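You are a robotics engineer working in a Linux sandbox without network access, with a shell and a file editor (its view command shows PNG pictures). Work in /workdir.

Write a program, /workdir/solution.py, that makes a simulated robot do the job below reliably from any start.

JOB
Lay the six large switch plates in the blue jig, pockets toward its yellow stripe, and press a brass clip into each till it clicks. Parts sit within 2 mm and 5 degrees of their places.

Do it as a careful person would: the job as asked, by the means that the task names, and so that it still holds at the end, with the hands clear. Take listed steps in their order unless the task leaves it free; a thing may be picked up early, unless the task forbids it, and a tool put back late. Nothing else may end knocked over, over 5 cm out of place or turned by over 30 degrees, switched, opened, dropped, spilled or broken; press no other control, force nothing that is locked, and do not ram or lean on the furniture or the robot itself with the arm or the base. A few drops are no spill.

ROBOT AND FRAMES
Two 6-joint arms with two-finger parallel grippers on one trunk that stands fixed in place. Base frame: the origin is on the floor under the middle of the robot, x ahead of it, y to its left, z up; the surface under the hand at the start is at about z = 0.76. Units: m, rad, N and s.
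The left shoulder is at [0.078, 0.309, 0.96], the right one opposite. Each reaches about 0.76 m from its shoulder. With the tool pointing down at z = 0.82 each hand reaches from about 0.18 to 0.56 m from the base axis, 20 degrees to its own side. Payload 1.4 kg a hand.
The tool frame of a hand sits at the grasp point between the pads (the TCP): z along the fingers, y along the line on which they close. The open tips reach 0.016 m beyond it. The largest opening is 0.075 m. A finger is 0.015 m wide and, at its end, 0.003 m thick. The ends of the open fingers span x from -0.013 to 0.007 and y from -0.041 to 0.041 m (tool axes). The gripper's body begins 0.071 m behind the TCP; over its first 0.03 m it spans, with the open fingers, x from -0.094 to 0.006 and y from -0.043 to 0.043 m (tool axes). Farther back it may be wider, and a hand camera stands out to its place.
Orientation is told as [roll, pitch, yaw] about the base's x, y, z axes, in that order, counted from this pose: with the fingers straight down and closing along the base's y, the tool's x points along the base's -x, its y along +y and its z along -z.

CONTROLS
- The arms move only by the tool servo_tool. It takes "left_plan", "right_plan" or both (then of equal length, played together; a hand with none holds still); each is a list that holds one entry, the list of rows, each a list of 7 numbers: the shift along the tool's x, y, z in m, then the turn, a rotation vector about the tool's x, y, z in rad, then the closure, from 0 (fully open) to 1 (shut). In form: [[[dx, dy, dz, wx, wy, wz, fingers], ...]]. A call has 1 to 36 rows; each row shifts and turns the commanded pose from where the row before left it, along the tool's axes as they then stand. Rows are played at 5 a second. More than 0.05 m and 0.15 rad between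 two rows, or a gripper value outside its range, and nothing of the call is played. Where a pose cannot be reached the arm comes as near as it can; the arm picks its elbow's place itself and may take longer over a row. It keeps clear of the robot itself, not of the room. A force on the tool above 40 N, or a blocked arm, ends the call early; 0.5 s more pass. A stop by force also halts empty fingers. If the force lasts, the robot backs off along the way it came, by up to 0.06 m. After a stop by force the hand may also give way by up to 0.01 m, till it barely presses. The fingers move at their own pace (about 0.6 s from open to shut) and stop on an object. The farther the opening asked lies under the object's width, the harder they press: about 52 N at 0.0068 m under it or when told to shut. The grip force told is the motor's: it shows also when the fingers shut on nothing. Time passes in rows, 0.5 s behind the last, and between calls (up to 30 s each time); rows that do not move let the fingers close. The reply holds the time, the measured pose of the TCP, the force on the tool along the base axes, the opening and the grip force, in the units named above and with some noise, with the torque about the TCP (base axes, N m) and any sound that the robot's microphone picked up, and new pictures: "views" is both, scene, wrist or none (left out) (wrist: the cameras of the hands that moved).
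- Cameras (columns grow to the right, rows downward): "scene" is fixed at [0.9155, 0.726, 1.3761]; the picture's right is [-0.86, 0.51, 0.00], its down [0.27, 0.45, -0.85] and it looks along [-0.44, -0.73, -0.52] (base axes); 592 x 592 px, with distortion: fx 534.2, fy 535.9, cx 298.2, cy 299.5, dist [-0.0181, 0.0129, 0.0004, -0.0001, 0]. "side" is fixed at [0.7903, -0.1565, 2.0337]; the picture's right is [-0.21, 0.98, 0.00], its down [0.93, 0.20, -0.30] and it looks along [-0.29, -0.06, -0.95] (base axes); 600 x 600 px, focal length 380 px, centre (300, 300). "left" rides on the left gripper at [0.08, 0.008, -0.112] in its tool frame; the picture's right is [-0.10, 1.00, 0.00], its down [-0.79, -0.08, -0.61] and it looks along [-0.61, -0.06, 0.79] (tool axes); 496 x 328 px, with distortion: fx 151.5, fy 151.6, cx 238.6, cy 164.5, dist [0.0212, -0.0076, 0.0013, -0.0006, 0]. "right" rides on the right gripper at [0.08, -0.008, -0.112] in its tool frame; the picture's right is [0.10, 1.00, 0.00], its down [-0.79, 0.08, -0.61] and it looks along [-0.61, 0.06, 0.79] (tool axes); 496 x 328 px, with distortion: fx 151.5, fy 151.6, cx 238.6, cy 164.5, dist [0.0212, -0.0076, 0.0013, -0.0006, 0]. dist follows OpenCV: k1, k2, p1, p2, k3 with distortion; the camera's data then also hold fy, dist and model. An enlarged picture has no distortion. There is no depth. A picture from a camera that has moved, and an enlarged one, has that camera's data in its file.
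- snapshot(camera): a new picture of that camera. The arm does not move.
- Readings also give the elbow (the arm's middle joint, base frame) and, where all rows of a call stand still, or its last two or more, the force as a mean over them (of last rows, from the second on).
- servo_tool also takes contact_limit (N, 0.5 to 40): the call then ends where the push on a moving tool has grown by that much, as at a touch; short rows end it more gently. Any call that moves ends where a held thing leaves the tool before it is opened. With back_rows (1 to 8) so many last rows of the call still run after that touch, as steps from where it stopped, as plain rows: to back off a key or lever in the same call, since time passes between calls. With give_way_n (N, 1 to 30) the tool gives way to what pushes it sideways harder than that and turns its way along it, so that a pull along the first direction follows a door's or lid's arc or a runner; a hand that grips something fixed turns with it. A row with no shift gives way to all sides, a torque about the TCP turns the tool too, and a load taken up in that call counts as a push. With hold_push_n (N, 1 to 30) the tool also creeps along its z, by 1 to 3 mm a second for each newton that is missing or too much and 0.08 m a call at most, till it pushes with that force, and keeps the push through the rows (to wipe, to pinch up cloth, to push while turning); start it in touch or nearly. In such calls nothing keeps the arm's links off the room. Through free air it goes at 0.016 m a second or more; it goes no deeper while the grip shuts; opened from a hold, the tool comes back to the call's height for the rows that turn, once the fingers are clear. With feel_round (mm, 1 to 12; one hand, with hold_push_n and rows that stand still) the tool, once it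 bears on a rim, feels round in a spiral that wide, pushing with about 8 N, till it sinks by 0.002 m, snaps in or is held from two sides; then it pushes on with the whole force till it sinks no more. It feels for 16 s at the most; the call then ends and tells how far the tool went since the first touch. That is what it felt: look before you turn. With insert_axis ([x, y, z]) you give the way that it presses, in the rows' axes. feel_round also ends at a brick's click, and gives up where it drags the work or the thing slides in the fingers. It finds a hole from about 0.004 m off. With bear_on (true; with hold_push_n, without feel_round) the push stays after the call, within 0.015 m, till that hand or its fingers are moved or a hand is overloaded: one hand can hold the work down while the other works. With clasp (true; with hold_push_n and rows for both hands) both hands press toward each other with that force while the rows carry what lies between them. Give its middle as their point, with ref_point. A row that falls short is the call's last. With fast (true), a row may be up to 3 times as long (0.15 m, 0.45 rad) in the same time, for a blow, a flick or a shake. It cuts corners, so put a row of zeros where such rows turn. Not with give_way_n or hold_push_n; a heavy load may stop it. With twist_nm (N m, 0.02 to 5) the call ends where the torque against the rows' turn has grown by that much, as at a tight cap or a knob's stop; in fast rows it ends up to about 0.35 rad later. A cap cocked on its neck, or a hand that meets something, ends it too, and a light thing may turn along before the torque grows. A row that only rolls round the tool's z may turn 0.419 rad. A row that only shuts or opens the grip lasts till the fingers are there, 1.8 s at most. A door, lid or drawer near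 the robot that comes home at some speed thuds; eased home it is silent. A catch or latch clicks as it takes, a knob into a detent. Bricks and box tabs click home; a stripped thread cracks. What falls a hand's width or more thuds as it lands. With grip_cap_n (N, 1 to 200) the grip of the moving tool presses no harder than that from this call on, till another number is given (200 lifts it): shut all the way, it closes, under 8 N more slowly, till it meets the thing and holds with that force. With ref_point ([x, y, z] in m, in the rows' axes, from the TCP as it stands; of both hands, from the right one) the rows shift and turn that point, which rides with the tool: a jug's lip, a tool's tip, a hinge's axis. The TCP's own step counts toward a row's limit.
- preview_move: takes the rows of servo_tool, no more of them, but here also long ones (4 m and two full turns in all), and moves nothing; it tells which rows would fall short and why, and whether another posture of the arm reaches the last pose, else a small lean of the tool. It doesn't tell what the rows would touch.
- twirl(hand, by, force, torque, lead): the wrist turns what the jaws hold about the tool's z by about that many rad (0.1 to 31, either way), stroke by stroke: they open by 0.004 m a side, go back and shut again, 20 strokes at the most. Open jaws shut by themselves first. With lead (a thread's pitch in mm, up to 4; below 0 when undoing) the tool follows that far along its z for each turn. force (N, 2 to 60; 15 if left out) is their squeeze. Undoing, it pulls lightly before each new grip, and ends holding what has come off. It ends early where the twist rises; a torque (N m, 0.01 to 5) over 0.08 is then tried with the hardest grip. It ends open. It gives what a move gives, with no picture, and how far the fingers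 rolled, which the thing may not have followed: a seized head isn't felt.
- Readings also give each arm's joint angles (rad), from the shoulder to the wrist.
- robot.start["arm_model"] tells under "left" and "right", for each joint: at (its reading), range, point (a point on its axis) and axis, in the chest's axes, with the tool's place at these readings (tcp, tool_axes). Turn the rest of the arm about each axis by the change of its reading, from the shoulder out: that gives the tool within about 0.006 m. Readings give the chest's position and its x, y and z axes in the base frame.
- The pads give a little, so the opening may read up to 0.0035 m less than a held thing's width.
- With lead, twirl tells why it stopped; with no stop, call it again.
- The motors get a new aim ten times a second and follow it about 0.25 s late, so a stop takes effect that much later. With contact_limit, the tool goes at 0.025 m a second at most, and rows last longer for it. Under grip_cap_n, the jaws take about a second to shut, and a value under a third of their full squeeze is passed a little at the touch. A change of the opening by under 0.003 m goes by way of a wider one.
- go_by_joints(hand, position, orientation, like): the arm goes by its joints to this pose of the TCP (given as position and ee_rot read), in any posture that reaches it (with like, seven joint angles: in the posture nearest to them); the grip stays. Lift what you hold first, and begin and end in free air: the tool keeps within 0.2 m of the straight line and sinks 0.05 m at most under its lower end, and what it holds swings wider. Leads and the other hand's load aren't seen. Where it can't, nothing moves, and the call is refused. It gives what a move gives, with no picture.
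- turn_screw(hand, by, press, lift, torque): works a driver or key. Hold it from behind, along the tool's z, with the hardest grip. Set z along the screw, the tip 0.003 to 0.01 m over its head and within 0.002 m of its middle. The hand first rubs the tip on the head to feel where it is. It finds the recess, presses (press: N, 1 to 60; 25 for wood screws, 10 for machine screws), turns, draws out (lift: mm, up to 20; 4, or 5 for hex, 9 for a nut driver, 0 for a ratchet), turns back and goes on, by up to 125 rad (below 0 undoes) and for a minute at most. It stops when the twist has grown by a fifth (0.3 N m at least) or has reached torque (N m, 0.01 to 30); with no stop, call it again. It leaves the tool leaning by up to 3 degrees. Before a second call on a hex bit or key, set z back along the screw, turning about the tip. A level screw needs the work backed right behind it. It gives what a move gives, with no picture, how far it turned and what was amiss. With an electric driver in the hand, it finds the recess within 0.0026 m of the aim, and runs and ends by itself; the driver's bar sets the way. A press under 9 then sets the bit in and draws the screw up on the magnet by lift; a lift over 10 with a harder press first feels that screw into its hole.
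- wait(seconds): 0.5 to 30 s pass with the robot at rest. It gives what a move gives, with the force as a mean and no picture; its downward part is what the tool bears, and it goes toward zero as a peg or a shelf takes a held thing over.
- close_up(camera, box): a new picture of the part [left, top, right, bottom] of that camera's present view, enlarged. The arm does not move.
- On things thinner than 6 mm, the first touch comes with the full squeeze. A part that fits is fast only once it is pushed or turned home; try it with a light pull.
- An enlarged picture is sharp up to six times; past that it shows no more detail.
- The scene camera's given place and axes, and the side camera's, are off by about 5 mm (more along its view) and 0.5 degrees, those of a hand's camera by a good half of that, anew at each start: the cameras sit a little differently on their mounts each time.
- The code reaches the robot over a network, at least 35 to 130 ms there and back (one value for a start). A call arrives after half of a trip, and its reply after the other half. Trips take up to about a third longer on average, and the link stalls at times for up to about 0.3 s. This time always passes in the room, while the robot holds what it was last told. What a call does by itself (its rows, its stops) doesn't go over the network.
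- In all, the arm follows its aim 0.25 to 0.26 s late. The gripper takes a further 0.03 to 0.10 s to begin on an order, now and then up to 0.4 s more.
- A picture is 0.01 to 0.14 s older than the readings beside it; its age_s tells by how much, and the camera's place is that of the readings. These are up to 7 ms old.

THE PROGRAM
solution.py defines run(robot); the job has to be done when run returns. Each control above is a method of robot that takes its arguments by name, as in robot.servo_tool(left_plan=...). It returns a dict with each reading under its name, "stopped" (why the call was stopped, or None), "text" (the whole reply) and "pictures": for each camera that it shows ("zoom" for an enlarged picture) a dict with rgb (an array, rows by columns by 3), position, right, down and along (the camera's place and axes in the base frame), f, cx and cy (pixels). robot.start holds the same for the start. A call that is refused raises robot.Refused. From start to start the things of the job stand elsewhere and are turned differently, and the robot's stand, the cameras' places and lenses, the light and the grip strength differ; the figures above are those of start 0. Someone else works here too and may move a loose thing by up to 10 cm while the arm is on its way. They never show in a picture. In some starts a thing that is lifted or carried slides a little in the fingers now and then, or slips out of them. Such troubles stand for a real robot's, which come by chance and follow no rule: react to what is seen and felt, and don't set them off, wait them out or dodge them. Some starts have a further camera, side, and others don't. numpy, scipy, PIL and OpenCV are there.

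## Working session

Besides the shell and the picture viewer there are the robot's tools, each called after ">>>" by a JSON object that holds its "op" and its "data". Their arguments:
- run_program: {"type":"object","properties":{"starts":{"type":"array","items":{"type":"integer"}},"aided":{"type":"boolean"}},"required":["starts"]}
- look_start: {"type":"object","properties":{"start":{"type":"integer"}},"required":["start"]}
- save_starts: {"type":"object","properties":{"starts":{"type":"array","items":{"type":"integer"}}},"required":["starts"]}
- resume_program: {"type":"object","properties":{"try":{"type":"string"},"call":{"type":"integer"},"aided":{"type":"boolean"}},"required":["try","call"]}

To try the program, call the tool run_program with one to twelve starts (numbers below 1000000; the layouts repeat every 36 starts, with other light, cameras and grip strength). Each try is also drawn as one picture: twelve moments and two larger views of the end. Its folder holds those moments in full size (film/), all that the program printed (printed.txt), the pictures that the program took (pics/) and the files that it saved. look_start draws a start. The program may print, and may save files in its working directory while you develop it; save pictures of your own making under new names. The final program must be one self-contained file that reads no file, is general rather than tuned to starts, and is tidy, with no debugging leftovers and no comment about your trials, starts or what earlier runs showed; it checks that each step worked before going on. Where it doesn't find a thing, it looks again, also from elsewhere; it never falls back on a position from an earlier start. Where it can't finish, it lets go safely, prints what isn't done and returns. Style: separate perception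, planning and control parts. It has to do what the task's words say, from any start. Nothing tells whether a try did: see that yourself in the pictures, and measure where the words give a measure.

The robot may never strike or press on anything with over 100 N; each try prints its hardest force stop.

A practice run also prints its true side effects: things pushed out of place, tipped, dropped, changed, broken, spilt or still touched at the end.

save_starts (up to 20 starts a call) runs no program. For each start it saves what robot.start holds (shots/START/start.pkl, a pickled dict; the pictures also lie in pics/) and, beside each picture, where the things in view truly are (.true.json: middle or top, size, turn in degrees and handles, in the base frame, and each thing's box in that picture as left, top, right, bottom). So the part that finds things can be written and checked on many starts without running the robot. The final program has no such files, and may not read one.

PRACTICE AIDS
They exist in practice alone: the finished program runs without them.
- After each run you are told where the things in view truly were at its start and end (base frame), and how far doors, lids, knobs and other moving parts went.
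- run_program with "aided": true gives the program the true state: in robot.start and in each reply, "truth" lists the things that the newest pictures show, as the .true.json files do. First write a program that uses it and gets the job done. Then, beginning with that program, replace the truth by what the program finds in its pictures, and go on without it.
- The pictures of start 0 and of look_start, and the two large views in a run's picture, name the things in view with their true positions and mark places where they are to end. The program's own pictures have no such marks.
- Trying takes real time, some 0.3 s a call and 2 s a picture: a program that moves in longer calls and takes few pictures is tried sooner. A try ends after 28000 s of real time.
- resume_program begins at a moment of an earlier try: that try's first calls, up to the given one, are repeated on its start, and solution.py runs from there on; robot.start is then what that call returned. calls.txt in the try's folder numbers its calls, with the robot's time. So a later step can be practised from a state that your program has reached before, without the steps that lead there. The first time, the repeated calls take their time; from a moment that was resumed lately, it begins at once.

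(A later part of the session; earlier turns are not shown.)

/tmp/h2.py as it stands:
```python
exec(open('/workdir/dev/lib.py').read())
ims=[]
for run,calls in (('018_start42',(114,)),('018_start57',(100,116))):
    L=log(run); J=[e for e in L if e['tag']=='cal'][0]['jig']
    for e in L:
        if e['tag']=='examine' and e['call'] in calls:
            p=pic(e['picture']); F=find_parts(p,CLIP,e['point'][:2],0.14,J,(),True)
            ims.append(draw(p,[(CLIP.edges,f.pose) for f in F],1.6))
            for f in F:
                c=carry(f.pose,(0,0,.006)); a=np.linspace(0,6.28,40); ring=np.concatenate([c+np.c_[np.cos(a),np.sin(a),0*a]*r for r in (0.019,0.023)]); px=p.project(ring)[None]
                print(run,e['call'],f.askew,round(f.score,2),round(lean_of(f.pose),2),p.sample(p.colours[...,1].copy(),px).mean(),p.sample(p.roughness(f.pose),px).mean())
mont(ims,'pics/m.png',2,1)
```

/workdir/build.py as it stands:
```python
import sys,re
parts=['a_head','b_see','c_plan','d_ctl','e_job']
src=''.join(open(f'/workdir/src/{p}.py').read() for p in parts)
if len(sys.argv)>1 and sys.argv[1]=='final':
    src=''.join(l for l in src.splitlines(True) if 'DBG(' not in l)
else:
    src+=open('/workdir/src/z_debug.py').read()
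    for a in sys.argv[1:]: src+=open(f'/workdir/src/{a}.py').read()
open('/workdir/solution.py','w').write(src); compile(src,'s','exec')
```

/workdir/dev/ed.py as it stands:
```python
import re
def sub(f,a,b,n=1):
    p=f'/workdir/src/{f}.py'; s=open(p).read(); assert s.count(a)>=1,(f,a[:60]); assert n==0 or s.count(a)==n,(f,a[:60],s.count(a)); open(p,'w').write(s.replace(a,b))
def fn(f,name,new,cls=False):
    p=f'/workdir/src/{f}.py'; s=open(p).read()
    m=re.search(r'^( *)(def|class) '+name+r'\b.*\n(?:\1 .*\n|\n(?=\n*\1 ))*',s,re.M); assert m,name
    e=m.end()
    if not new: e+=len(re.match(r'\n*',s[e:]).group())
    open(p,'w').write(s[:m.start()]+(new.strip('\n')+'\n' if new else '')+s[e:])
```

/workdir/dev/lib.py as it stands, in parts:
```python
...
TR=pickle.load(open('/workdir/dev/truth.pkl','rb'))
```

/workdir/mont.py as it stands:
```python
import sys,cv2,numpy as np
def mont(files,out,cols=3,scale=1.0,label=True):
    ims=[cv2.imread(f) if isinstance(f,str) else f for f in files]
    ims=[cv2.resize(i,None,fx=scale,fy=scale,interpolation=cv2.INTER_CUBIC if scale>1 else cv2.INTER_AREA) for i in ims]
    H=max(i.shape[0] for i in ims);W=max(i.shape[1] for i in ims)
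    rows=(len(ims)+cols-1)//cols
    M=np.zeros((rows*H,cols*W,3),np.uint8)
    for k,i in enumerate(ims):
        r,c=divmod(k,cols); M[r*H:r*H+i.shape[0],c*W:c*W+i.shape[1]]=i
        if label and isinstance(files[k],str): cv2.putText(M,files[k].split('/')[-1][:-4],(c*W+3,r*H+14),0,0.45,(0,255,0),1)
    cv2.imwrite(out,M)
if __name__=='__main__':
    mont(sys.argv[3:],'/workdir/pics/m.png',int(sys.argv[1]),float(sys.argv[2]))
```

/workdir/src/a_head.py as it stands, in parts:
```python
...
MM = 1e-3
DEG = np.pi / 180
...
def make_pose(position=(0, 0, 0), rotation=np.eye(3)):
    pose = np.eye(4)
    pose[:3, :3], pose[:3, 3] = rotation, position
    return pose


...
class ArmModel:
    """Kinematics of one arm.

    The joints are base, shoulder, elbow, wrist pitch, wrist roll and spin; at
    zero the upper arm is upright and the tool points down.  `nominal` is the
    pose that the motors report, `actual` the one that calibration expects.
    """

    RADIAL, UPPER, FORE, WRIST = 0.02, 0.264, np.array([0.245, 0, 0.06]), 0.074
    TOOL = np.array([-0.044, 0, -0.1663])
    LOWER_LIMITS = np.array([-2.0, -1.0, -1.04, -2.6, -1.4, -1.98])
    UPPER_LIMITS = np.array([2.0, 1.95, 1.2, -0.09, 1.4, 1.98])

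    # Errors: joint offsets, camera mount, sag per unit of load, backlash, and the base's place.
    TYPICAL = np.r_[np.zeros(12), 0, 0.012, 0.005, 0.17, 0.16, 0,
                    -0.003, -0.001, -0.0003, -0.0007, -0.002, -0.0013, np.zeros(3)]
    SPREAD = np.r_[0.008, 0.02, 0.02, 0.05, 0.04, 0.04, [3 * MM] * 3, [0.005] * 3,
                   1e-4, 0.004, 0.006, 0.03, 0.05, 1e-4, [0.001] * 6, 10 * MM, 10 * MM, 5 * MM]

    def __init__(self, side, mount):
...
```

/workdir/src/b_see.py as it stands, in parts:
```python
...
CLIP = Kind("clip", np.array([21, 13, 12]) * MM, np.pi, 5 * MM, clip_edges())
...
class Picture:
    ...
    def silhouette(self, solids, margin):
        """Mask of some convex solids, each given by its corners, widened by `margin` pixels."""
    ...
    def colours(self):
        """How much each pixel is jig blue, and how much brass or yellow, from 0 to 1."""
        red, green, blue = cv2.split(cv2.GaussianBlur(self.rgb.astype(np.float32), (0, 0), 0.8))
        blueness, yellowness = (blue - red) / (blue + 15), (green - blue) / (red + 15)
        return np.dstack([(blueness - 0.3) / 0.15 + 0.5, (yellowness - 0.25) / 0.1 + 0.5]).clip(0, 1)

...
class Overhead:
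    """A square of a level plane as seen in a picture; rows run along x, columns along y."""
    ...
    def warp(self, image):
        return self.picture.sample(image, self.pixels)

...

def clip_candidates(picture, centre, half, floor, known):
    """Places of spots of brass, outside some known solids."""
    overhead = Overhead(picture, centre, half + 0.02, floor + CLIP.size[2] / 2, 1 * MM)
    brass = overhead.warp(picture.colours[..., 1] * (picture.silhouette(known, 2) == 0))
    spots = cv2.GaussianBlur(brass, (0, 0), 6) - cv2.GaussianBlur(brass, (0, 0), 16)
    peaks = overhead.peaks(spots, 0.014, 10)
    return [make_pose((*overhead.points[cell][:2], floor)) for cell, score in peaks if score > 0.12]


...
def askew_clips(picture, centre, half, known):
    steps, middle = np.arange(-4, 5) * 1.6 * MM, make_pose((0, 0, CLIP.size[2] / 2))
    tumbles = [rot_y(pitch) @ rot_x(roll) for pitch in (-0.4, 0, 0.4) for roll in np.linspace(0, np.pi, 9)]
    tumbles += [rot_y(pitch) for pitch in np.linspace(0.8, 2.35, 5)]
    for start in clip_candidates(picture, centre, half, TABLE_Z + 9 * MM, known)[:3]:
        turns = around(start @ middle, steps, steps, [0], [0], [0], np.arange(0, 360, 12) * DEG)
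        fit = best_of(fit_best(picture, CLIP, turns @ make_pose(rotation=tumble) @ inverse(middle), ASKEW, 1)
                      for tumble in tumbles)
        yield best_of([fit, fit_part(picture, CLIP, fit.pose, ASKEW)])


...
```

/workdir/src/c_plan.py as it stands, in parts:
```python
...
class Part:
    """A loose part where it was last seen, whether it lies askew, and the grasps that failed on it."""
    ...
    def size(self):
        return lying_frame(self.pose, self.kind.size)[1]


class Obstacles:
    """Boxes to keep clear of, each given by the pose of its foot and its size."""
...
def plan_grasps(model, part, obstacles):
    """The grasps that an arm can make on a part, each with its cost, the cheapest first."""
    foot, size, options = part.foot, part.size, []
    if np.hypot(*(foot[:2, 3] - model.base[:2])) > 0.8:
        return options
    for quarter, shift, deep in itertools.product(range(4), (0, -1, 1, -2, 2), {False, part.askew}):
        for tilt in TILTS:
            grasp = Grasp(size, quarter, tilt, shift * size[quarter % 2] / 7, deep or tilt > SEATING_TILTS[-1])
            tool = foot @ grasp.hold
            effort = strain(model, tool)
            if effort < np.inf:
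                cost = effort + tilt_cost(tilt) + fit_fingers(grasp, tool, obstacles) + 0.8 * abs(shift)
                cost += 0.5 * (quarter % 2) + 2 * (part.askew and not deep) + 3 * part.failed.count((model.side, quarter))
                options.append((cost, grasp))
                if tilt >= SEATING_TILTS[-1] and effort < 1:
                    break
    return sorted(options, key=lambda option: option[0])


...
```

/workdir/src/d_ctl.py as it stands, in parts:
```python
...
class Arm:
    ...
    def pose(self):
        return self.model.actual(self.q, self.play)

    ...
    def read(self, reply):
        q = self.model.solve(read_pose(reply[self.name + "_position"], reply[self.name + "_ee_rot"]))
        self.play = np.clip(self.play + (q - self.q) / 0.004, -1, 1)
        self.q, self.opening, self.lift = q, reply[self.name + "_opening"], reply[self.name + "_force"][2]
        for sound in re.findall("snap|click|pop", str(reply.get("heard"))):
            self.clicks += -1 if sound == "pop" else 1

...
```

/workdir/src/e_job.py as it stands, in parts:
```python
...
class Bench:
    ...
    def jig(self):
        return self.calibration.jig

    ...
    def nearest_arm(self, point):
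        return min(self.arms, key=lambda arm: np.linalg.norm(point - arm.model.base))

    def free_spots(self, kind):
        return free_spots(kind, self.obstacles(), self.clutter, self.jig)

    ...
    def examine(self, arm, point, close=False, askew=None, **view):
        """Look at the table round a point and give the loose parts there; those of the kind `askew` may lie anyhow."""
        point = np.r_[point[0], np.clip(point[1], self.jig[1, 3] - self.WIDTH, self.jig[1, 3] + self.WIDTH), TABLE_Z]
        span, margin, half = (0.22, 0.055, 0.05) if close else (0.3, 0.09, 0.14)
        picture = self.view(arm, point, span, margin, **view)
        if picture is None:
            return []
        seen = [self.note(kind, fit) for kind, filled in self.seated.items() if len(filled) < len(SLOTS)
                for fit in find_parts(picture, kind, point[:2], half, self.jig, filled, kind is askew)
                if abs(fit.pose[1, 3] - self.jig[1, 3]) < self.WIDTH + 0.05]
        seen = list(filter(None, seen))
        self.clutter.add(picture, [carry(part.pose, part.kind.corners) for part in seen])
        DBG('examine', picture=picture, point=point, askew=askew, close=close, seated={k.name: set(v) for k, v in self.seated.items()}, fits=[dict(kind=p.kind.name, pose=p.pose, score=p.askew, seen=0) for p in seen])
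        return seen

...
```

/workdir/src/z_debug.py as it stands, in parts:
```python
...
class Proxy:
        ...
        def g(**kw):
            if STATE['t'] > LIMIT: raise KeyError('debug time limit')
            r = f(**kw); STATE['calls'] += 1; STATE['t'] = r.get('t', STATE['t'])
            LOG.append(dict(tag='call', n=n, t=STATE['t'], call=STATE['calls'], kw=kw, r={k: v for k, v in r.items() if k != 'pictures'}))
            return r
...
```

View /workdir/pics/m.png

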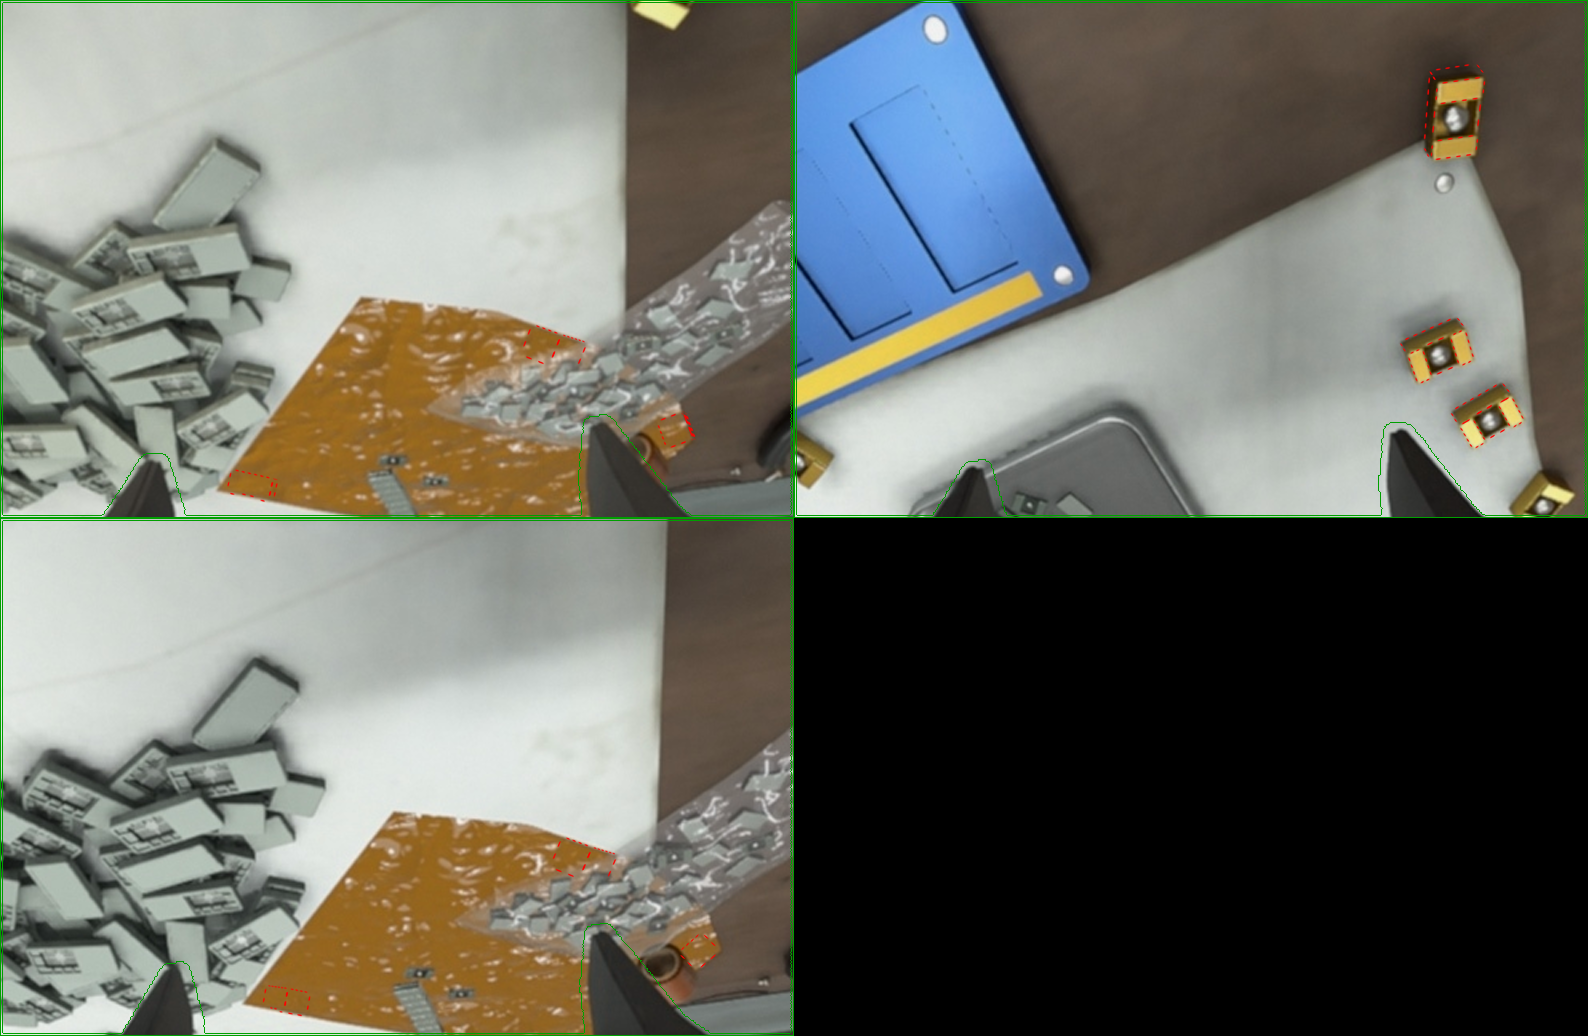

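```bash
cd /workdir && cat > /tmp/e.py <<'EOF'
exec(open('/workdir/dev/ed.py').read())
fn('b_see','clip_candidates','''
def clip_candidates(picture, centre, half, floor, known, largest=np.inf):
    """Places of spots of brass, outside some known solids and outside patches over the `largest` area."""
    overhead = Overhead(picture, centre, half + 0.02, floor + CLIP.size[2] / 2, 1 * MM)
    brass = overhead.warp(picture.colours[..., 1] * (picture.silhouette(known, 2) == 0))
    _, patches, stats, _ = cv2.connectedComponentsWithStats((brass > 0.5).astype(np.uint8))
    brass[(patches > 0) & (stats[patches, cv2.CC_STAT_AREA] * overhead.cell ** 2 > largest)] = 0
    spots = cv2.GaussianBlur(brass, (0, 0), 6) - cv2.GaussianBlur(brass, (0, 0), 16)
    peaks = overhead.peaks(spots, 0.014, 10)
    return [make_pose((*overhead.points[cell][:2], floor)) for cell, score in peaks if score > 0.12]
''')
sub('b_see','TABLE_Z + 9 * MM, known)[:3]','TABLE_Z + 9 * MM, known, (40 * MM) ** 2)[:3]')
sub('e_job','''                if abs(fit.pose[1, 3] - self.jig[1, 3]) < self.WIDTH + 0.05]''','''                if self.within_reach(fit.pose[:3, 3])]''')
sub('e_job','''    def free_spots(self, kind):''','''    def within_reach(self, point):
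        near = np.hypot(*(point - self.nearest_arm(point).model.base)[:2]) < ArmModel.REACH
        return near and abs(point[1] - self.jig[1, 3]) < self.WIDTH + 0.05

    def free_spots(self, kind):''')
sub('a_head','''    TOOL = np.array([-0.044, 0, -0.1663])
''','''    TOOL = np.array([-0.044, 0, -0.1663])
    REACH = 0.76
''')
sub('c_plan','model.base[:2])) > 0.8:','model.base[:2])) > model.REACH:')
EOF
cat > /tmp/h3.py <<'EOF'
exec(open('/workdir/dev/lib.py').read())
d=sorted((min(np.hypot(t['centre'][0]-.06,t['centre'][1]-s*.3) for s in (1,-1)),k) for k in range(36) for t in TR[k] if 'large' in t['name'] or 'brass' in t['name']); print(np.array(d[-8:]))
m=ArmModel(1,np.eye(4))
for r in np.arange(.62,.8,.01):
    p=Part(CLIP,make_pose((.06+r,.3,.76))); g=plan_grasps(m,p,Obstacles([(make_pose((0,0,.66)),np.array([4,4,.1]))])); print(round(r,2),[(round(c,1),round(x.tilt/DEG)) for c,x in g[:1]],end='; ')
EOF
python3 /tmp/e.py && python3 /tmp/h3.py; python3 /tmp/h2.py
```

```text
[[ 0.625 13.   ]
 [ 0.627 22.   ]
 [ 0.629  3.   ]
 [ 0.633 30.   ]
 [ 0.634 13.   ]
 [ 0.637  9.   ]
 [ 0.668 35.   ]
 [ 0.683  2.   ]]
0.62 [(np.float64(5.7), 36)]; 0.63 [(np.float64(6.3), 39)]; 0.64 [(np.float64(7.0), 42)]; 0.65 [(np.float64(7.8), 45)]; 0.66 [(np.float64(8.6), 45)]; 0.67 [(np.float64(9.4), 48)]; 0.68 [(np.float64(10.9), 48)]; 0.69 [(np.float64(13.5), 48)]; 0.7 []; 0.71 []; 0.72 []; 0.73 []; 0.74 []; 0.75 []; 0.76 []; 0.77 []; 0.78 []; 0.79 []; 0.8 []; 018_start42 114 True 0.85 0.74 0.16904819 0.010466918
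018_start57 100 False 0.95 0.0 0.0 0.0039081154
018_start57 100 False 0.92 0.0 0.0 0.0016866004
018_start57 100 True 0.85 0.15 0.0 0.0038148693
018_start57 116 True 0.82 0.66 0.094235405 0.008611135
```

```bash
cd /workdir && python3 build.py
```

```text
(no output)
```

>>> {"op": "run_program", "data": {"starts": [0,14,3,6,9,10,12,13,15,16]}}

```text
start 0: the program ran to its end; ended at 1504 s after 604 calls; force stops 0; side effects: none; picture: runs/019_start0/film.png
truly, at the start (base frame, m): large switch plate middle [0.63, -0.176, 0.765], turned -3.0 degrees; large switch plate middle [0.437, -0.311, 0.765], turned 5.0 degrees; large switch plate middle [0.511, -0.189, 0.765], turned -87.0 degrees; large switch plate middle [0.585, -0.394, 0.765], turned 96.0 degrees; large switch plate middle [0.559, -0.107, 0.765], turned 76.0 degrees; large switch plate middle [0.443, -0.455, 0.765], turned -105.0 degrees; brass contact clip middle [0.491, 0.225, 0.766], turned 48.0 degrees; brass contact clip middle [0.495, 0.111, 0.766], turned 72.0 degrees; brass contact clip middle [0.543, 0.326, 0.766], turned -159.0 degrees; brass contact clip middle [0.442, 0.099, 0.766], turned -62.0 degrees; brass contact clip middle [0.637, 0.171, 0.766], turned 134.0 degrees; brass contact clip middle [0.606, 0.032, 0.766], turned 159.0 degrees; contact clip middle [0.51, -0.008, 0.765], turned 129.0 degrees; contact clip middle [0.527, -0.01, 0.765], turned 106.0 degrees; contact clip middle [0.516, 0.004, 0.765], turned 108.0 degrees; contact clip middle [0.536, -0.002, 0.765], turned 109.0 degrees
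truly, at the end (base frame, m): large switch plate middle [0.395, 0.013, 0.773], turned 0.0 degrees; large switch plate middle [0.395, -0.113, 0.773], turned 0.0 degrees; large switch plate middle [0.395, -0.029, 0.773], turned 0.0 degrees; large switch plate middle [0.395, -0.071, 0.773], turned 0.0 degrees; large switch plate middle [0.395, 0.055, 0.773], turned 0.0 degrees; large switch plate middle [0.395, -0.155, 0.773], turned 0.0 degrees; brass contact clip middle [0.405, 0.055, 0.779], turned 0.0 degrees; brass contact clip middle [0.404, 0.013, 0.779], turned 0.0 degrees; brass contact clip middle [0.405, -0.113, 0.779], turned -180.0 degrees; brass contact clip middle [0.405, -0.155, 0.779], turned 0.0 degrees; brass contact clip middle [0.405, -0.029, 0.779], turned -180.0 degrees; brass contact clip middle [0.405, -0.071, 0.779], turned 0.0 degrees; press lever middle [0.566, -0.771, 1.047], turned to -0.0 degrees (shut 0.0, open 95.0)
truly, parts that move: press lever turns from 0 (shut) to 95 (open) degrees: -0 at the start, -0 to -0 on the way, -0 at the end
Setback: the plate does not go into its seat.
Setback: the plate does not go into its seat.
Setback: the fingers do not get down beside the clip.
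Setback: a clip is no longer where it was.
Setback: a clip is no longer where it was.
All six plates are in the jig with their clips clicked in.
t 1504 calls 604 cpu 254

start 14: the program ran to its end; ended at 2203 s after 950 calls; force stops 0; side effects: brass clip is still touched; picture: runs/019_start14/film.png
truly, at the start (base frame, m): large switch plate middle [0.506, -0.2, 0.765], turned 73.0 degrees; large switch plate middle [0.441, -0.377, 0.765], turned 11.0 degrees; large switch plate middle [0.556, -0.44, 0.765], turned -144.0 degrees; large switch plate middle [0.511, -0.514, 0.765], turned 127.0 degrees; large switch plate middle [0.504, -0.286, 0.765], turned 166.0 degrees; large switch plate middle [0.616, -0.53, 0.765], turned -117.0 degrees; brass contact clip middle [0.504, 0.107, 0.766], turned -36.0 degrees; brass contact clip middle [0.351, 0.275, 0.766], turned 140.0 degrees; brass contact clip middle [0.53, 0.149, 0.766], turned -72.0 degrees; brass contact clip middle [0.482, -0.124, 0.766], turned -34.0 degrees; brass contact clip middle [0.454, -0.047, 0.766], turned 99.0 degrees; brass contact clip middle [0.575, 0.277, 0.766], turned 144.0 degrees; contact clip middle [0.51, -0.058, 0.765], turned 129.0 degrees; contact clip middle [0.527, -0.06, 0.765], turned 106.0 degrees; contact clip middle [0.516, -0.046, 0.765], turned 108.0 degrees; contact clip middle [0.513, -0.03, 0.765], turned -134.0 degrees
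truly, at the end (base frame, m): large switch plate middle [0.401, -0.097, 0.78], turned -3.0 degrees; large switch plate middle [0.395, -0.205, 0.773], turned 0.0 degrees; large switch plate middle [0.4, -0.071, 0.777], turned -2.0 degrees; large switch plate middle [0.395, -0.163, 0.773], turned 0.0 degrees; large switch plate middle [0.395, -0.037, 0.773], turned 0.0 degrees; large switch plate middle [0.395, -0.121, 0.773], turned 0.0 degrees; brass contact clip middle [0.41, -0.072, 0.783], turned 177.0 degrees; brass contact clip middle [0.404, -0.163, 0.779], turned 179.0 degrees; brass contact clip middle [0.4, 0.003, 0.792], turned -1.0 degrees; brass contact clip middle [0.404, -0.205, 0.779], turned -1.0 degrees; brass contact clip middle [0.404, -0.121, 0.779], turned 180.0 degrees; brass contact clip middle [0.575, 0.277, 0.766], turned 144.0 degrees; contact clip middle [0.513, -0.03, 0.765], turned -134.0 degrees; contact clip middle [0.522, -0.014, 0.765], turned -161.0 degrees; contact clip middle [0.516, -0.046, 0.765], turned 108.0 degrees; contact clip middle [0.51, -0.058, 0.765], turned 129.0 degrees
Setback: the plate is not under the hand.
Setback: a plate is no longer where it was.
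Setback: the plate does not go into its seat.
Setback: the clip does not sit in its seat.
Setback: the clip does not go into its seat.
Setback: the clip does not go into its seat.
Setback: the clip does not go into its seat.
Setback: the clip does not sit in its seat.
Setback: the clip does not go into its seat.
Setback: the clip does not go into its seat.
Setback: the clip does not go into its seat.
ution.py", line 1936, in <lambda>
    self.insist(lambda: self.bench.park(arm))
                        ~~~~~~~~~~~~~~~^^^^^
  File "solution.py", line 1450, in park
    arm.release()
    ~~~~~~~~~~~^^
  File "solution.py", line 1363, in release
    self.relax()
    ~~~~~~~~~~^^
  File "solution.py", line 1356, in relax
    self.play_rows(between(self.aim, self.model.nominal(self.q), 8 * MM, 0.05))
    ~~~~~~~~~~~~~~^^^^^^^^^^^^^^^^^^^^^^^^^^^^^^^^^^^^^^^^^^^^^^^^^^^^^^^^^^^^^
  File "solution.py", line 1312, in play_rows
    reply = self.call(self.robot.servo_tool, **{self.name + "_plan": [rows[first:first + self.MOST_ROWS]]})
  File "solution.py", line 1276, in call
    return control(**arguments)
  File "solution.py", line 1971, in g
    if STATE['t'] > LIMIT: raise KeyError('debug time limit')
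                           ^^^^^^^^^^^^^^^^^^^^^^^^^^^^^^^^^^
KeyError: 'debug time limit'

t 2203 calls 950 cpu 295

start 3: the program ran to its end; ended at 1883 s after 770 calls; force stops 0; side effects: none; picture: runs/019_start3/film.png
truly, at the start (base frame, m): large switch plate middle [0.501, -0.161, 0.765], turned 43.0 degrees; large switch plate middle [0.431, -0.241, 0.765], turned 17.0 degrees; large switch plate middle [0.688, -0.34, 0.765], turned -51.0 degrees; large switch plate middle [0.542, -0.04, 0.765], turned 62.0 degrees; large switch plate middle [0.519, -0.248, 0.765], turned 27.0 degrees; large switch plate middle [0.599, -0.325, 0.765], turned -170.0 degrees; brass contact clip middle [0.293, 0.181, 0.766], turned 159.0 degrees; brass contact clip middle [0.523, 0.198, 0.766], turned -30.0 degrees; brass contact clip middle [0.596, 0.173, 0.766], turned 43.0 degrees; brass contact clip middle [0.472, -0.093, 0.766], turned 135.0 degrees; brass contact clip middle [0.447, 0.168, 0.766], turned 70.0 degrees; brass contact clip middle [0.518, 0.26, 0.766], turned -3.0 degrees; microfibre cloth middle [0.307, -0.788, 0.763]; press lever middle [0.566, -0.721, 1.047], turned to -0.0 degrees (shut 0.0, open 95.0)
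truly, at the end (base frame, m): large switch plate middle [0.395, 0.021, 0.773], turned 0.0 degrees; large switch plate middle [0.395, -0.105, 0.773], turned 0.0 degrees; large switch plate middle [0.395, -0.021, 0.773], turned 0.0 degrees; large switch plate middle [0.395, 0.105, 0.773], turned 0.0 degrees; large switch plate middle [0.395, -0.063, 0.773], turned 1.0 degrees; large switch plate middle [0.395, 0.063, 0.773], turned 0.0 degrees; brass contact clip middle [0.405, 0.063, 0.779], turned 180.0 degrees; brass contact clip middle [0.404, -0.021, 0.779], turned 1.0 degrees; brass contact clip middle [0.404, -0.063, 0.779], turned 0.0 degrees; brass contact clip middle [0.404, -0.105, 0.779], turned 0.0 degrees; brass contact clip middle [0.405, 0.105, 0.779], turned 0.0 degrees; brass contact clip middle [0.404, 0.021, 0.779], turned 0.0 degrees; press lever middle [0.566, -0.721, 1.047], turned to -0.0 degrees (shut 0.0, open 95.0); microfibre cloth middle [0.307, -0.788, 0.763]
truly, parts that move: press lever turns from 0 (shut) to 95 (open) degrees: -0 at the start, -0 to -0 on the way, -0 at the end; press ram slides from 0 (shut) to 62 (open) mm: -0 at the start, -0 to -0 on the way, -0 at the end; probe arm turns from -48 (shut) to 0 (open) degrees: -48 at the start, -48 to -48 on the way, -48 at the end; pliers handle turns from 0 (shut) to 17 (open) degrees: 0 at the start, 0 to 0 on the way, 0 at the end
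Setback: the plate does not go into its seat.
Setback: the fingers did not close on the plate.
Setback: a plate is no longer where it was.
Setback: the fingers do not get down beside the plate.
Setback: the fingers did not close on the plate.
Setback: the fingers do not get down beside the clip.
Setback: the clip does not sit in its seat.
The plate of slot 2 is not in its seat.
The clip of slot 2 is not in its seat.
Setback: a clip is no longer where it was.
All six plates are in the jig with their clips clicked in.
t 1884 calls 770 cpu 381

start 6: the program ran to its end; ended at 2208 s after 753 calls; force stops 0; side effects: none; picture: runs/019_start6/film.png
truly, at the start (base frame, m): large switch plate middle [0.479, -0.108, 0.765], turned -96.0 degrees; large switch plate middle [0.435, -0.258, 0.765], turned -2.0 degrees; large switch plate middle [0.592, -0.335, 0.765], turned 63.0 degrees; large switch plate middle [0.51, -0.375, 0.765], turned -11.0 degrees; large switch plate middle [0.572, -0.102, 0.765], turned 40.0 degrees; large switch plate middle [0.515, -0.257, 0.765], turned 179.0 degrees; brass contact clip middle [0.432, 0.33, 0.766], turned -44.0 degrees; brass contact clip middle [0.526, 0.311, 0.766], turned 18.0 degrees; brass contact clip middle [0.492, 0.189, 0.766], turned 6.0 degrees; brass contact clip middle [0.615, 0.281, 0.766], turned -38.0 degrees; brass contact clip middle [0.455, 0.007, 0.766], turned 78.0 degrees; brass contact clip middle [0.561, 0.191, 0.766], turned 48.0 degrees; press lever middle [0.566, -0.721, 1.047], turned to -0.0 degrees (shut 0.0, open 95.0); microfibre cloth middle [0.307, -0.788, 0.763]
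truly, at the end (base frame, m): large switch plate middle [0.395, 0.021, 0.773], turned 0.0 degrees; large switch plate middle [0.395, -0.105, 0.773], turned 0.0 degrees; large switch plate middle [0.395, 0.063, 0.773], turned 0.0 degrees; large switch plate middle [0.563, -0.014, 0.765], turned -51.0 degrees; large switch plate middle [0.395, 0.105, 0.773], turned 0.0 degrees; large switch plate middle [0.395, -0.021, 0.773], turned 0.0 degrees; brass contact clip middle [0.405, 0.105, 0.779], turned 0.0 degrees; brass contact clip middle [0.404, -0.021, 0.779], turned 179.0 degrees; brass contact clip middle [0.404, 0.063, 0.779], turned 1.0 degrees; brass contact clip middle [0.569, -0.021, 0.771], turned -52.0 degrees; brass contact clip middle [0.404, -0.105, 0.779], turned -180.0 degrees; brass contact clip middle [0.404, 0.021, 0.779], turned -179.0 degrees; press lever middle [0.566, -0.721, 1.047], turned to -0.0 degrees (shut 0.0, open 95.0); microfibre cloth middle [0.307, -0.788, 0.763]
truly, parts that move: press lever turns from 0 (shut) to 95 (open) degrees: -0 at the start, -0 to -0 on the way, -0 at the end; press ram slides from 0 (shut) to 62 (open) mm: -0 at the start, -0 to -0 on the way, -0 at the end; probe arm turns from -48 (shut) to 0 (open) degrees: -48 at the start, -48 to -48 on the way, -48 at the end
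Setback: the fingers did not close on the clip.
Setback: a clip is no longer where it was.
Setback: the fingers do not get down beside the clip.
Setback: the clip does not sit in its seat.
Setback: a clip is no longer where it was.
Setback: the clip does not stand free on the table.
Setback: the clip does not stand free on the table.
Setback: the fingers did not close on the clip.
Setback: the right arm stopped: stopped in row 8 (right hand): the held thing left the tool; the commanded pose is now the measured one.
The plate of slot 2 is not in its seat.
Setback: a plate is no longer where it was.
Setback: a plate is no longer where it was.
Setback: a plate is no longer where it was.
Setback: a plate is no longer where it was.
Setback: a plate is no longer where it was.
Setback: a plate is no longer where it was.
Not done: slot 2 lacks its plate; slot 2 lacks its clip.
, **view)
  File "solution.py", line 1571, in view
    self.fly(arm, pose)
    ~~~~~~~~^^^^^^^^^^^
  File "solution.py", line 1466, in fly
    arm.swing(q)
    ~~~~~~~~~^^^
  File "solution.py", line 1330, in swing
    self.follow([self.q + (q - self.q) * (i + 1) / count for i in range(count)])
    ~~~~~~~~~~~^^^^^^^^^^^^^^^^^^^^^^^^^^^^^^^^^^^^^^^^^^^^^^^^^^^^^^^^^^^^^^^^^
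  File "solution.py", line 1325, in follow
    self.play_rows(aims, rest)
    ~~~~~~~~~~~~~~^^^^^^^^^^^^
  File "solution.py", line 1312, in play_rows
    reply = self.call(self.robot.servo_tool, **{self.name + "_plan": [rows[first:first + self.MOST_ROWS]]})
  File "solution.py", line 1276, in call
    return control(**arguments)
  File "solution.py", line 1971, in g
    if STATE['t'] > LIMIT: raise KeyError('debug time limit')
                           ^^^^^^^^^^^^^^^^^^^^^^^^^^^^^^^^^^
KeyError: 'debug time limit'

t 2208 calls 753 cpu 675

start 9: the program ran to its end; ended at 1292 s after 548 calls; force stops 0; side effects: none; picture: runs/019_start9/film.png
truly, at the start (base frame, m): large switch plate middle [0.695, -0.251, 0.765], turned 163.0 degrees; large switch plate middle [0.429, -0.201, 0.765], turned 25.0 degrees; large switch plate middle [0.567, -0.266, 0.765], turned -56.0 degrees; large switch plate middle [0.474, -0.085, 0.765], turned -166.0 degrees; large switch plate middle [0.536, -0.348, 0.765], turned 84.0 degrees; large switch plate middle [0.462, -0.313, 0.765], turned 86.0 degrees; brass contact clip middle [0.257, 0.44, 0.766], turned -136.0 degrees; brass contact clip middle [0.551, 0.347, 0.766], turned 52.0 degrees; brass contact clip middle [0.441, 0.375, 0.766], turned -44.0 degrees; brass contact clip middle [0.452, 0.253, 0.766], turned 172.0 degrees; brass contact clip middle [0.472, 0.08, 0.766], turned 25.0 degrees; brass contact clip middle [0.622, 0.385, 0.766], turned -136.0 degrees; contact clip middle [0.513, 0.17, 0.765], turned -134.0 degrees; contact clip middle [0.522, 0.186, 0.765], turned -161.0 degrees; contact clip middle [0.51, 0.142, 0.765], turned 129.0 degrees; contact clip middle [0.526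, 0.168, 0.765], turned -104.0 degrees
truly, at the end (base frame, m): large switch plate middle [0.395, 0.163, 0.773], turned 0.0 degrees; large switch plate middle [0.395, -0.005, 0.773], turned 0.0 degrees; large switch plate middle [0.395, 0.206, 0.773], turned 0.0 degrees; large switch plate middle [0.395, 0.122, 0.773], turned 0.0 degrees; large switch plate middle [0.395, 0.037, 0.773], turned 0.0 degrees; large switch plate middle [0.395, 0.079, 0.773], turned 0.0 degrees; brass contact clip middle [0.404, 0.163, 0.779], turned -180.0 degrees; brass contact clip middle [0.404, 0.206, 0.779], turned 0.0 degrees; brass contact clip middle [0.405, 0.122, 0.779], turned 0.0 degrees; brass contact clip middle [0.404, 0.079, 0.779], turned -179.0 degrees; brass contact clip middle [0.404, 0.037, 0.779], turned 0.0 degrees; brass contact clip middle [0.405, -0.005, 0.779], turned 180.0 degrees; microfibre cloth middle [0.308, -0.688, 0.763]; press lever middle [0.566, -0.621, 1.047], turned to -0.0 degrees (shut 0.0, open 95.0); press ram middle [0.63, -0.664, 0.96], slid to -0.0 (shut 0.0, open 0.062)
truly, parts that move: press lever turns from 0 (shut) to 95 (open) degrees: -0 at the start, -0 to -0 on the way, -0 at the end; press ram slides from 0 (shut) to 62 (open) mm: -0 at the start, -0 to -0 on the way, -0 at the end; probe arm turns from -48 (shut) to 0 (open) degrees: -48 at the start, -48 to -48 on the way, -48 at the end
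Setback: the plate does not go into its seat.
Setback: the clip is not under the hand.
Setback: a clip is no longer where it was.
All six plates are in the jig with their clips clicked in.
t 1292 calls 548 cpu 171

start 10: the program ran to its end; ended at 1349 s after 599 calls; force stops 0; side effects: none; picture: runs/019_start10/film.png
truly, at the start (base frame, m): large switch plate middle [0.467, -0.164, 0.765], turned -84.0 degrees; large switch plate middle [0.433, -0.387, 0.765], turned 28.0 degrees; large switch plate middle [0.478, -0.456, 0.765], turned 26.0 degrees; large switch plate middle [0.543, -0.207, 0.765], turned -25.0 degrees; large switch plate middle [0.544, -0.542, 0.765], turned -177.0 degrees; large switch plate middle [0.585, -0.468, 0.765], turned 75.0 degrees; brass contact clip middle [0.583, 0.123, 0.766], turned -74.0 degrees; brass contact clip middle [0.429, 0.237, 0.766], turned -110.0 degrees; brass contact clip middle [0.575, 0.059, 0.766], turned 85.0 degrees; brass contact clip middle [0.552, 0.205, 0.766], turned -178.0 degrees; brass contact clip middle [0.467, -0.261, 0.766], turned -32.0 degrees; brass contact clip middle [0.515, 0.066, 0.766], turned 17.0 degrees; contact clip middle [0.522, -0.014, 0.765], turned -161.0 degrees; contact clip middle [0.513, -0.03, 0.765], turned -134.0 degrees; contact clip middle [0.542, -0.008, 0.765], turned 171.0 degrees; contact clip middle [0.526, -0.032, 0.765], turned -104.0 degrees
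truly, at the end (base frame, m): large switch plate middle [0.395, -0.037, 0.773], turned 0.0 degrees; large switch plate middle [0.395, -0.163, 0.773], turned 0.0 degrees; large switch plate middle [0.395, -0.121, 0.773], turned 0.0 degrees; large switch plate middle [0.397, 0.005, 0.775], turned 0.0 degrees; large switch plate middle [0.395, -0.079, 0.773], turned 1.0 degrees; large switch plate middle [0.395, -0.205, 0.773], turned 0.0 degrees; brass contact clip middle [0.404, -0.079, 0.779], turned -179.0 degrees; brass contact clip middle [0.406, 0.005, 0.782], turned -180.0 degrees; brass contact clip middle [0.404, -0.121, 0.779], turned 0.0 degrees; brass contact clip middle [0.404, -0.163, 0.779], turned 0.0 degrees; brass contact clip middle [0.404, -0.205, 0.779], turned 0.0 degrees; brass contact clip middle [0.404, -0.037, 0.779], turned 1.0 degrees
Setback: the plate does not go into its seat.
Setback: the plate does not go into its seat.
All six plates are in the jig with their clips clicked in.
t 1349 calls 599 cpu 173

start 12: the program ran to its end; ended at 1389 s after 584 calls; force stops 0; side effects: none; picture: runs/019_start12/film.png
truly, at the start (base frame, m): large switch plate middle [0.497, -0.047, 0.765], turned 147.0 degrees; large switch plate middle [0.437, -0.261, 0.765], turned -19.0 degrees; large switch plate middle [0.448, -0.119, 0.765], turned 156.0 degrees; large switch plate middle [0.648, -0.288, 0.765], turned 6.0 degrees; large switch plate middle [0.563, -0.134, 0.765], turned 88.0 degrees; large switch plate middle [0.554, -0.306, 0.765], turned 2.0 degrees; brass contact clip middle [0.522, 0.324, 0.766], turned 175.0 degrees; brass contact clip middle [0.411, 0.328, 0.766], turned 115.0 degrees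; brass contact clip middle [0.446, 0.442, 0.766], turned 159.0 degrees; brass contact clip middle [0.455, 0.102, 0.766], turned -94.0 degrees; brass contact clip middle [0.677, 0.269, 0.766], turned 5.0 degrees; brass contact clip middle [0.442, 0.21, 0.766], turned -168.0 degrees; contact clip middle [0.51, 0.092, 0.765], turned 129.0 degrees; contact clip middle [0.527, 0.09, 0.765], turned 106.0 degrees; contact clip middle [0.515, 0.104, 0.765], turned 108.0 degrees; contact clip middle [0.536, 0.099, 0.765], turned 109.0 degrees
truly, at the end (base frame, m): large switch plate middle [0.395, -0.013, 0.773], turned 0.0 degrees; large switch plate middle [0.397, -0.057, 0.777], turned 0.0 degrees; large switch plate middle [0.395, 0.155, 0.773], turned 0.0 degrees; large switch plate middle [0.395, 0.113, 0.773], turned 0.0 degrees; large switch plate middle [0.395, 0.072, 0.773], turned 0.0 degrees; large switch plate middle [0.395, 0.029, 0.773], turned 0.0 degrees; brass contact clip middle [0.407, -0.057, 0.783], turned -179.0 degrees; brass contact clip middle [0.404, 0.155, 0.779], turned 0.0 degrees; brass contact clip middle [0.405, 0.113, 0.779], turned -179.0 degrees; brass contact clip middle [0.404, -0.013, 0.779], turned -180.0 degrees; brass contact clip middle [0.405, 0.029, 0.779], turned 0.0 degrees; brass contact clip middle [0.405, 0.072, 0.779], turned -179.0 degrees; microfibre cloth middle [0.308, -0.738, 0.763]; press lever middle [0.566, -0.671, 1.047], turned to -0.0 degrees (shut 0.0, open 95.0); press ram middle [0.63, -0.714, 0.96], slid to -0.0 (shut 0.0, open 0.062)
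truly, parts that move: press lever turns from 0 (shut) to 95 (open) degrees: -0 at the start, -0 to -0 on the way, -0 at the end; press ram slides from 0 (shut) to 62 (open) mm: -0 at the start, -0 to -0 on the way, -0 at the end; probe arm turns from -48 (shut) to 0 (open) degrees: -48 at the start, -48 to -48 on the way, -48 at the end
Setback: the plate does not go into its seat.
Setback: the clip does not sit in its seat.
Setback: a clip is no longer where it was.
All six plates are in the jig with their clips clicked in.
t 1389 calls 584 cpu 198

start 13: the program ran to its end; ended at 1295 s after 544 calls; force stops 0; side effects: none; picture: runs/019_start13/film.png
truly, at the start (base frame, m): large switch plate middle [0.509, -0.133, 0.765], turned 57.0 degrees; large switch plate middle [0.479, -0.223, 0.765], turned 22.0 degrees; large switch plate middle [0.557, -0.239, 0.765], turned -164.0 degrees; large switch plate middle [0.691, -0.361, 0.765], turned 52.0 degrees; large switch plate middle [0.643, -0.076, 0.765], turned 160.0 degrees; large switch plate middle [0.533, -0.392, 0.765], turned -38.0 degrees; brass contact clip middle [0.566, 0.471, 0.766], turned -157.0 degrees; brass contact clip middle [0.597, 0.217, 0.766], turned 83.0 degrees; brass contact clip middle [0.556, 0.328, 0.766], turned 10.0 degrees; brass contact clip middle [0.657, 0.265, 0.766], turned 142.0 degrees; brass contact clip middle [0.537, 0.225, 0.766], turned -31.0 degrees; brass contact clip middle [0.501, 0.278, 0.766], turned -20.0 degrees; microfibre cloth middle [0.357, -0.738, 0.763]; press lever middle [0.616, -0.671, 1.047], turned to -0.0 degrees (shut 0.0, open 95.0)
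truly, at the end (base frame, m): large switch plate middle [0.445, -0.013, 0.773], turned 0.0 degrees; large switch plate middle [0.445, -0.055, 0.773], turned 0.0 degrees; large switch plate middle [0.445, 0.071, 0.773], turned 0.0 degrees; large switch plate middle [0.445, 0.113, 0.773], turned 0.0 degrees; large switch plate middle [0.445, 0.155, 0.773], turned 0.0 degrees; large switch plate middle [0.445, 0.029, 0.773], turned 0.0 degrees; brass contact clip middle [0.455, -0.055, 0.779], turned 180.0 degrees; brass contact clip middle [0.455, -0.013, 0.779], turned 0.0 degrees; brass contact clip middle [0.455, 0.113, 0.779], turned 0.0 degrees; brass contact clip middle [0.455, 0.071, 0.779], turned 180.0 degrees; brass contact clip middle [0.455, 0.029, 0.779], turned 0.0 degrees; brass contact clip middle [0.454, 0.155, 0.779], turned 0.0 degrees; microfibre cloth middle [0.357, -0.738, 0.763]; press lever middle [0.616, -0.671, 1.047], turned to -0.0 degrees (shut 0.0, open 95.0)
truly, parts that move: press lever turns from 0 (shut) to 95 (open) degrees: -0 at the start, -0 to -0 on the way, -0 at the end; press ram slides from 0 (shut) to 62 (open) mm: -0 at the start, -0 to -0 on the way, -0 at the end; probe arm turns from -48 (shut) to 0 (open) degrees: -48 at the start, -48 to -48 on the way, -48 at the end
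Setback: the fingers did not close on the plate.
Setback: a plate is no longer where it was.
All six plates are in the jig with their clips clicked in.
t 1295 calls 544 cpu 182

start 15: the program ran to its end; ended at 1522 s after 655 calls; force stops 0; side effects: none; picture: runs/019_start15/film.png
truly, at the start (base frame, m): large switch plate middle [0.548, -0.396, 0.765], turned 5.0 degrees; large switch plate middle [0.492, -0.263, 0.765], turned 23.0 degrees; large switch plate middle [0.572, -0.152, 0.765], turned 43.0 degrees; large switch plate middle [0.584, -0.049, 0.765], turned 96.0 degrees; large switch plate middle [0.57, -0.245, 0.765], turned -141.0 degrees; large switch plate middle [0.587, -0.334, 0.765], turned -104.0 degrees; brass contact clip middle [0.502, 0.309, 0.766], turned -2.0 degrees; brass contact clip middle [0.562, 0.037, 0.766], turned -76.0 degrees; brass contact clip middle [0.554, 0.375, 0.766], turned -96.0 degrees; brass contact clip middle [0.531, 0.235, 0.766], turned 140.0 degrees; brass contact clip middle [0.509, 0.024, 0.766], turned 41.0 degrees; brass contact clip middle [0.505, 0.105, 0.766], turned 173.0 degrees; microfibre cloth middle [0.357, -0.738, 0.763]; contact clip middle [0.563, 0.12, 0.765], turned -134.0 degrees; contact clip middle [0.56, 0.092, 0.765], turned 129.0 degrees; contact clip middle [0.566, 0.104, 0.765], turned 108.0 degrees
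truly, at the end (base frame, m): large switch plate middle [0.445, -0.055, 0.773], turned 0.0 degrees; large switch plate middle [0.445, -0.013, 0.773], turned 0.0 degrees; large switch plate middle [0.445, 0.071, 0.773], turned 0.0 degrees; large switch plate middle [0.445, 0.113, 0.773], turned 0.0 degrees; large switch plate middle [0.445, 0.155, 0.773], turned 0.0 degrees; large switch plate middle [0.448, 0.029, 0.775], turned -1.0 degrees; brass contact clip middle [0.455, 0.071, 0.779], turned 0.0 degrees; brass contact clip middle [0.455, -0.055, 0.779], turned -179.0 degrees; brass contact clip middle [0.455, 0.155, 0.779], turned 0.0 degrees; brass contact clip middle [0.457, 0.029, 0.782], turned 179.0 degrees; brass contact clip middle [0.455, 0.113, 0.779], turned 180.0 degrees; brass contact clip middle [0.455, -0.013, 0.779], turned 180.0 degrees; microfibre cloth middle [0.357, -0.738, 0.763]; press lever middle [0.616, -0.671, 1.047], turned to -0.0 degrees (shut 0.0, open 95.0)
truly, parts that move: press lever turns from 0 (shut) to 95 (open) degrees: -0 at the start, -0 to -0 on the way, -0 at the end; press ram slides from 0 (shut) to 62 (open) mm: -0 at the start, -0 to -0 on the way, -0 at the end; probe arm turns from -48 (shut) to 0 (open) degrees: -48 at the start, -48 to -48 on the way, -48 at the end
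Setback: the plate does not go into its seat.
Setback: the plate does not go into its seat.
Setback: the clip is not under the hand.
Setback: the clip is not under the hand.
Setback: the clip is not under the hand.
All six plates are in the jig with their clips clicked in.
t 1522 calls 655 cpu 184

start 16: the program ran to its end; ended at 2205 s after 772 calls; force stops 0; side effects: none; picture: runs/019_start16/film.png
truly, at the start (base frame, m): large switch plate middle [0.48, -0.156, 0.765], turned -165.0 degrees; large switch plate middle [0.433, -0.275, 0.765], turned -8.0 degrees; large switch plate middle [0.665, -0.341, 0.765], turned 128.0 degrees; large switch plate middle [0.562, -0.243, 0.765], turned 87.0 degrees; large switch plate middle [0.558, -0.116, 0.765], turned 155.0 degrees; large switch plate middle [0.483, -0.378, 0.765], turned 89.0 degrees; brass contact clip middle [0.514, 0.245, 0.766], turned -62.0 degrees; brass contact clip middle [0.253, 0.073, 0.766], turned 144.0 degrees; brass contact clip middle [0.486, 0.413, 0.766], turned -143.0 degrees; brass contact clip middle [0.644, 0.259, 0.766], turned -124.0 degrees; brass contact clip middle [0.624, 0.3, 0.766], turned 153.0 degrees; brass contact clip middle [0.535, 0.306, 0.766], turned 80.0 degrees; steel clip dish middle [0.53, 0.075, 0.765], turned 94.0 degrees; assembled switch plate middle [0.63, -0.22, 0.762], turned 85.0 degrees; assembled switch plate middle [0.639, -0.183, 0.762], turned 85.0 degrees; assembled switch plate middle [0.624, -0.258, 0.762], turned 84.0 degrees
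truly, at the end (base frame, m): large switch plate middle [0.395, -0.021, 0.773], turned 0.0 degrees; large switch plate middle [0.399, -0.105, 0.775], turned 0.0 degrees; large switch plate middle [0.279, 0.107, 0.765], turned -60.0 degrees; large switch plate middle [0.395, 0.063, 0.773], turned 0.0 degrees; large switch plate middle [0.395, 0.105, 0.773], turned 0.0 degrees; large switch plate middle [0.395, -0.063, 0.773], turned 0.0 degrees; brass contact clip middle [0.283, 0.099, 0.771], turned -60.0 degrees; brass contact clip middle [0.408, -0.105, 0.782], turned -180.0 degrees; brass contact clip middle [0.404, 0.105, 0.779], turned 180.0 degrees; brass contact clip middle [0.644, 0.259, 0.766], turned -124.0 degrees; brass contact clip middle [0.624, 0.3, 0.766], turned 153.0 degrees; brass contact clip middle [0.404, 0.063, 0.779], turned 0.0 degrees; press lever middle [0.566, -0.721, 1.047], turned to -0.0 degrees (shut 0.0, open 95.0); assembled switch plate middle [0.624, -0.258, 0.762], turned 84.0 degrees; assembled switch plate middle [0.641, -0.26, 0.762], turned 85.0 degrees; microfibre cloth middle [0.307, -0.788, 0.763]
truly, parts that move: press lever turns from 0 (shut) to 95 (open) degrees: -0 at the start, -0 to -0 on the way, -0 at the end; press ram slides from 0 (shut) to 62 (open) mm: -0 at the start, -0 to -0 on the way, -0 at the end; probe arm turns from -48 (shut) to 0 (open) degrees: -48 at the start, -48 to -48 on the way, -48 at the end
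Setback: the plate is not under the hand.
Setback: a plate is no longer where it was.
Setback: the right arm stopped: out of reach.
Setback: the right arm stopped: out of reach.
Setback: the clip does not sit in its seat.
Setback: a clip is no longer where it was.
Setback: the fingers did not close on the clip.
Setback: the fingers did not close on the clip.
Setback: the fingers did not close on the clip.
Setback: the right arm stopped: stopped in row 1 (right hand): the held thing left the tool; the commanded pose is now the measured one.
Setback: a clip is no longer where it was.
Setback: the clip does not stand free on the table.
Setback: the fingers did not close on the clip.
Setback: the fingers did not close on the clip.
Setback: the fingers did not close on the clip.
Setback: something is in the way under the clip.
Setback: the fingers did not close on the clip.
Setback: the fingers did not close on the clip.
h.park(arm))
                        ~~~~~~~~~~~~~~~^^^^^
  File "solution.py", line 1453, in park
    arm.swing(park_joints(arm.side))
    ~~~~~~~~~^^^^^^^^^^^^^^^^^^^^^^^
  File "solution.py", line 1330, in swing
    self.follow([self.q + (q - self.q) * (i + 1) / count for i in range(count)])
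    ~~~~~~~~~~~^^^^^^^^^^^^^^^^^^^^^^^^^^^^^^^^^^^^^^^^^^^^^^^^^^^^^^^^^^^^^^^^^
  File "solution.py", line 1325, in follow
    self.play_rows(aims, rest)
    ~~~~~~~~~~~~~~^^^^^^^^^^^^
  File "solution.py", line 1312, in play_rows
    reply = self.call(self.robot.servo_tool, **{self.name + "_plan": [rows[first:first + self.MOST_ROWS]]})
  File "solution.py", line 1276, in call
    return control(**arguments)
  File "solution.py", line 1971, in g
    if STATE['t'] > LIMIT: raise KeyError('debug time limit')
                           ^^^^^^^^^^^^^^^^^^^^^^^^^^^^^^^^^^
KeyError: 'debug time limit'

t 2205 calls 772 cpu 541
```

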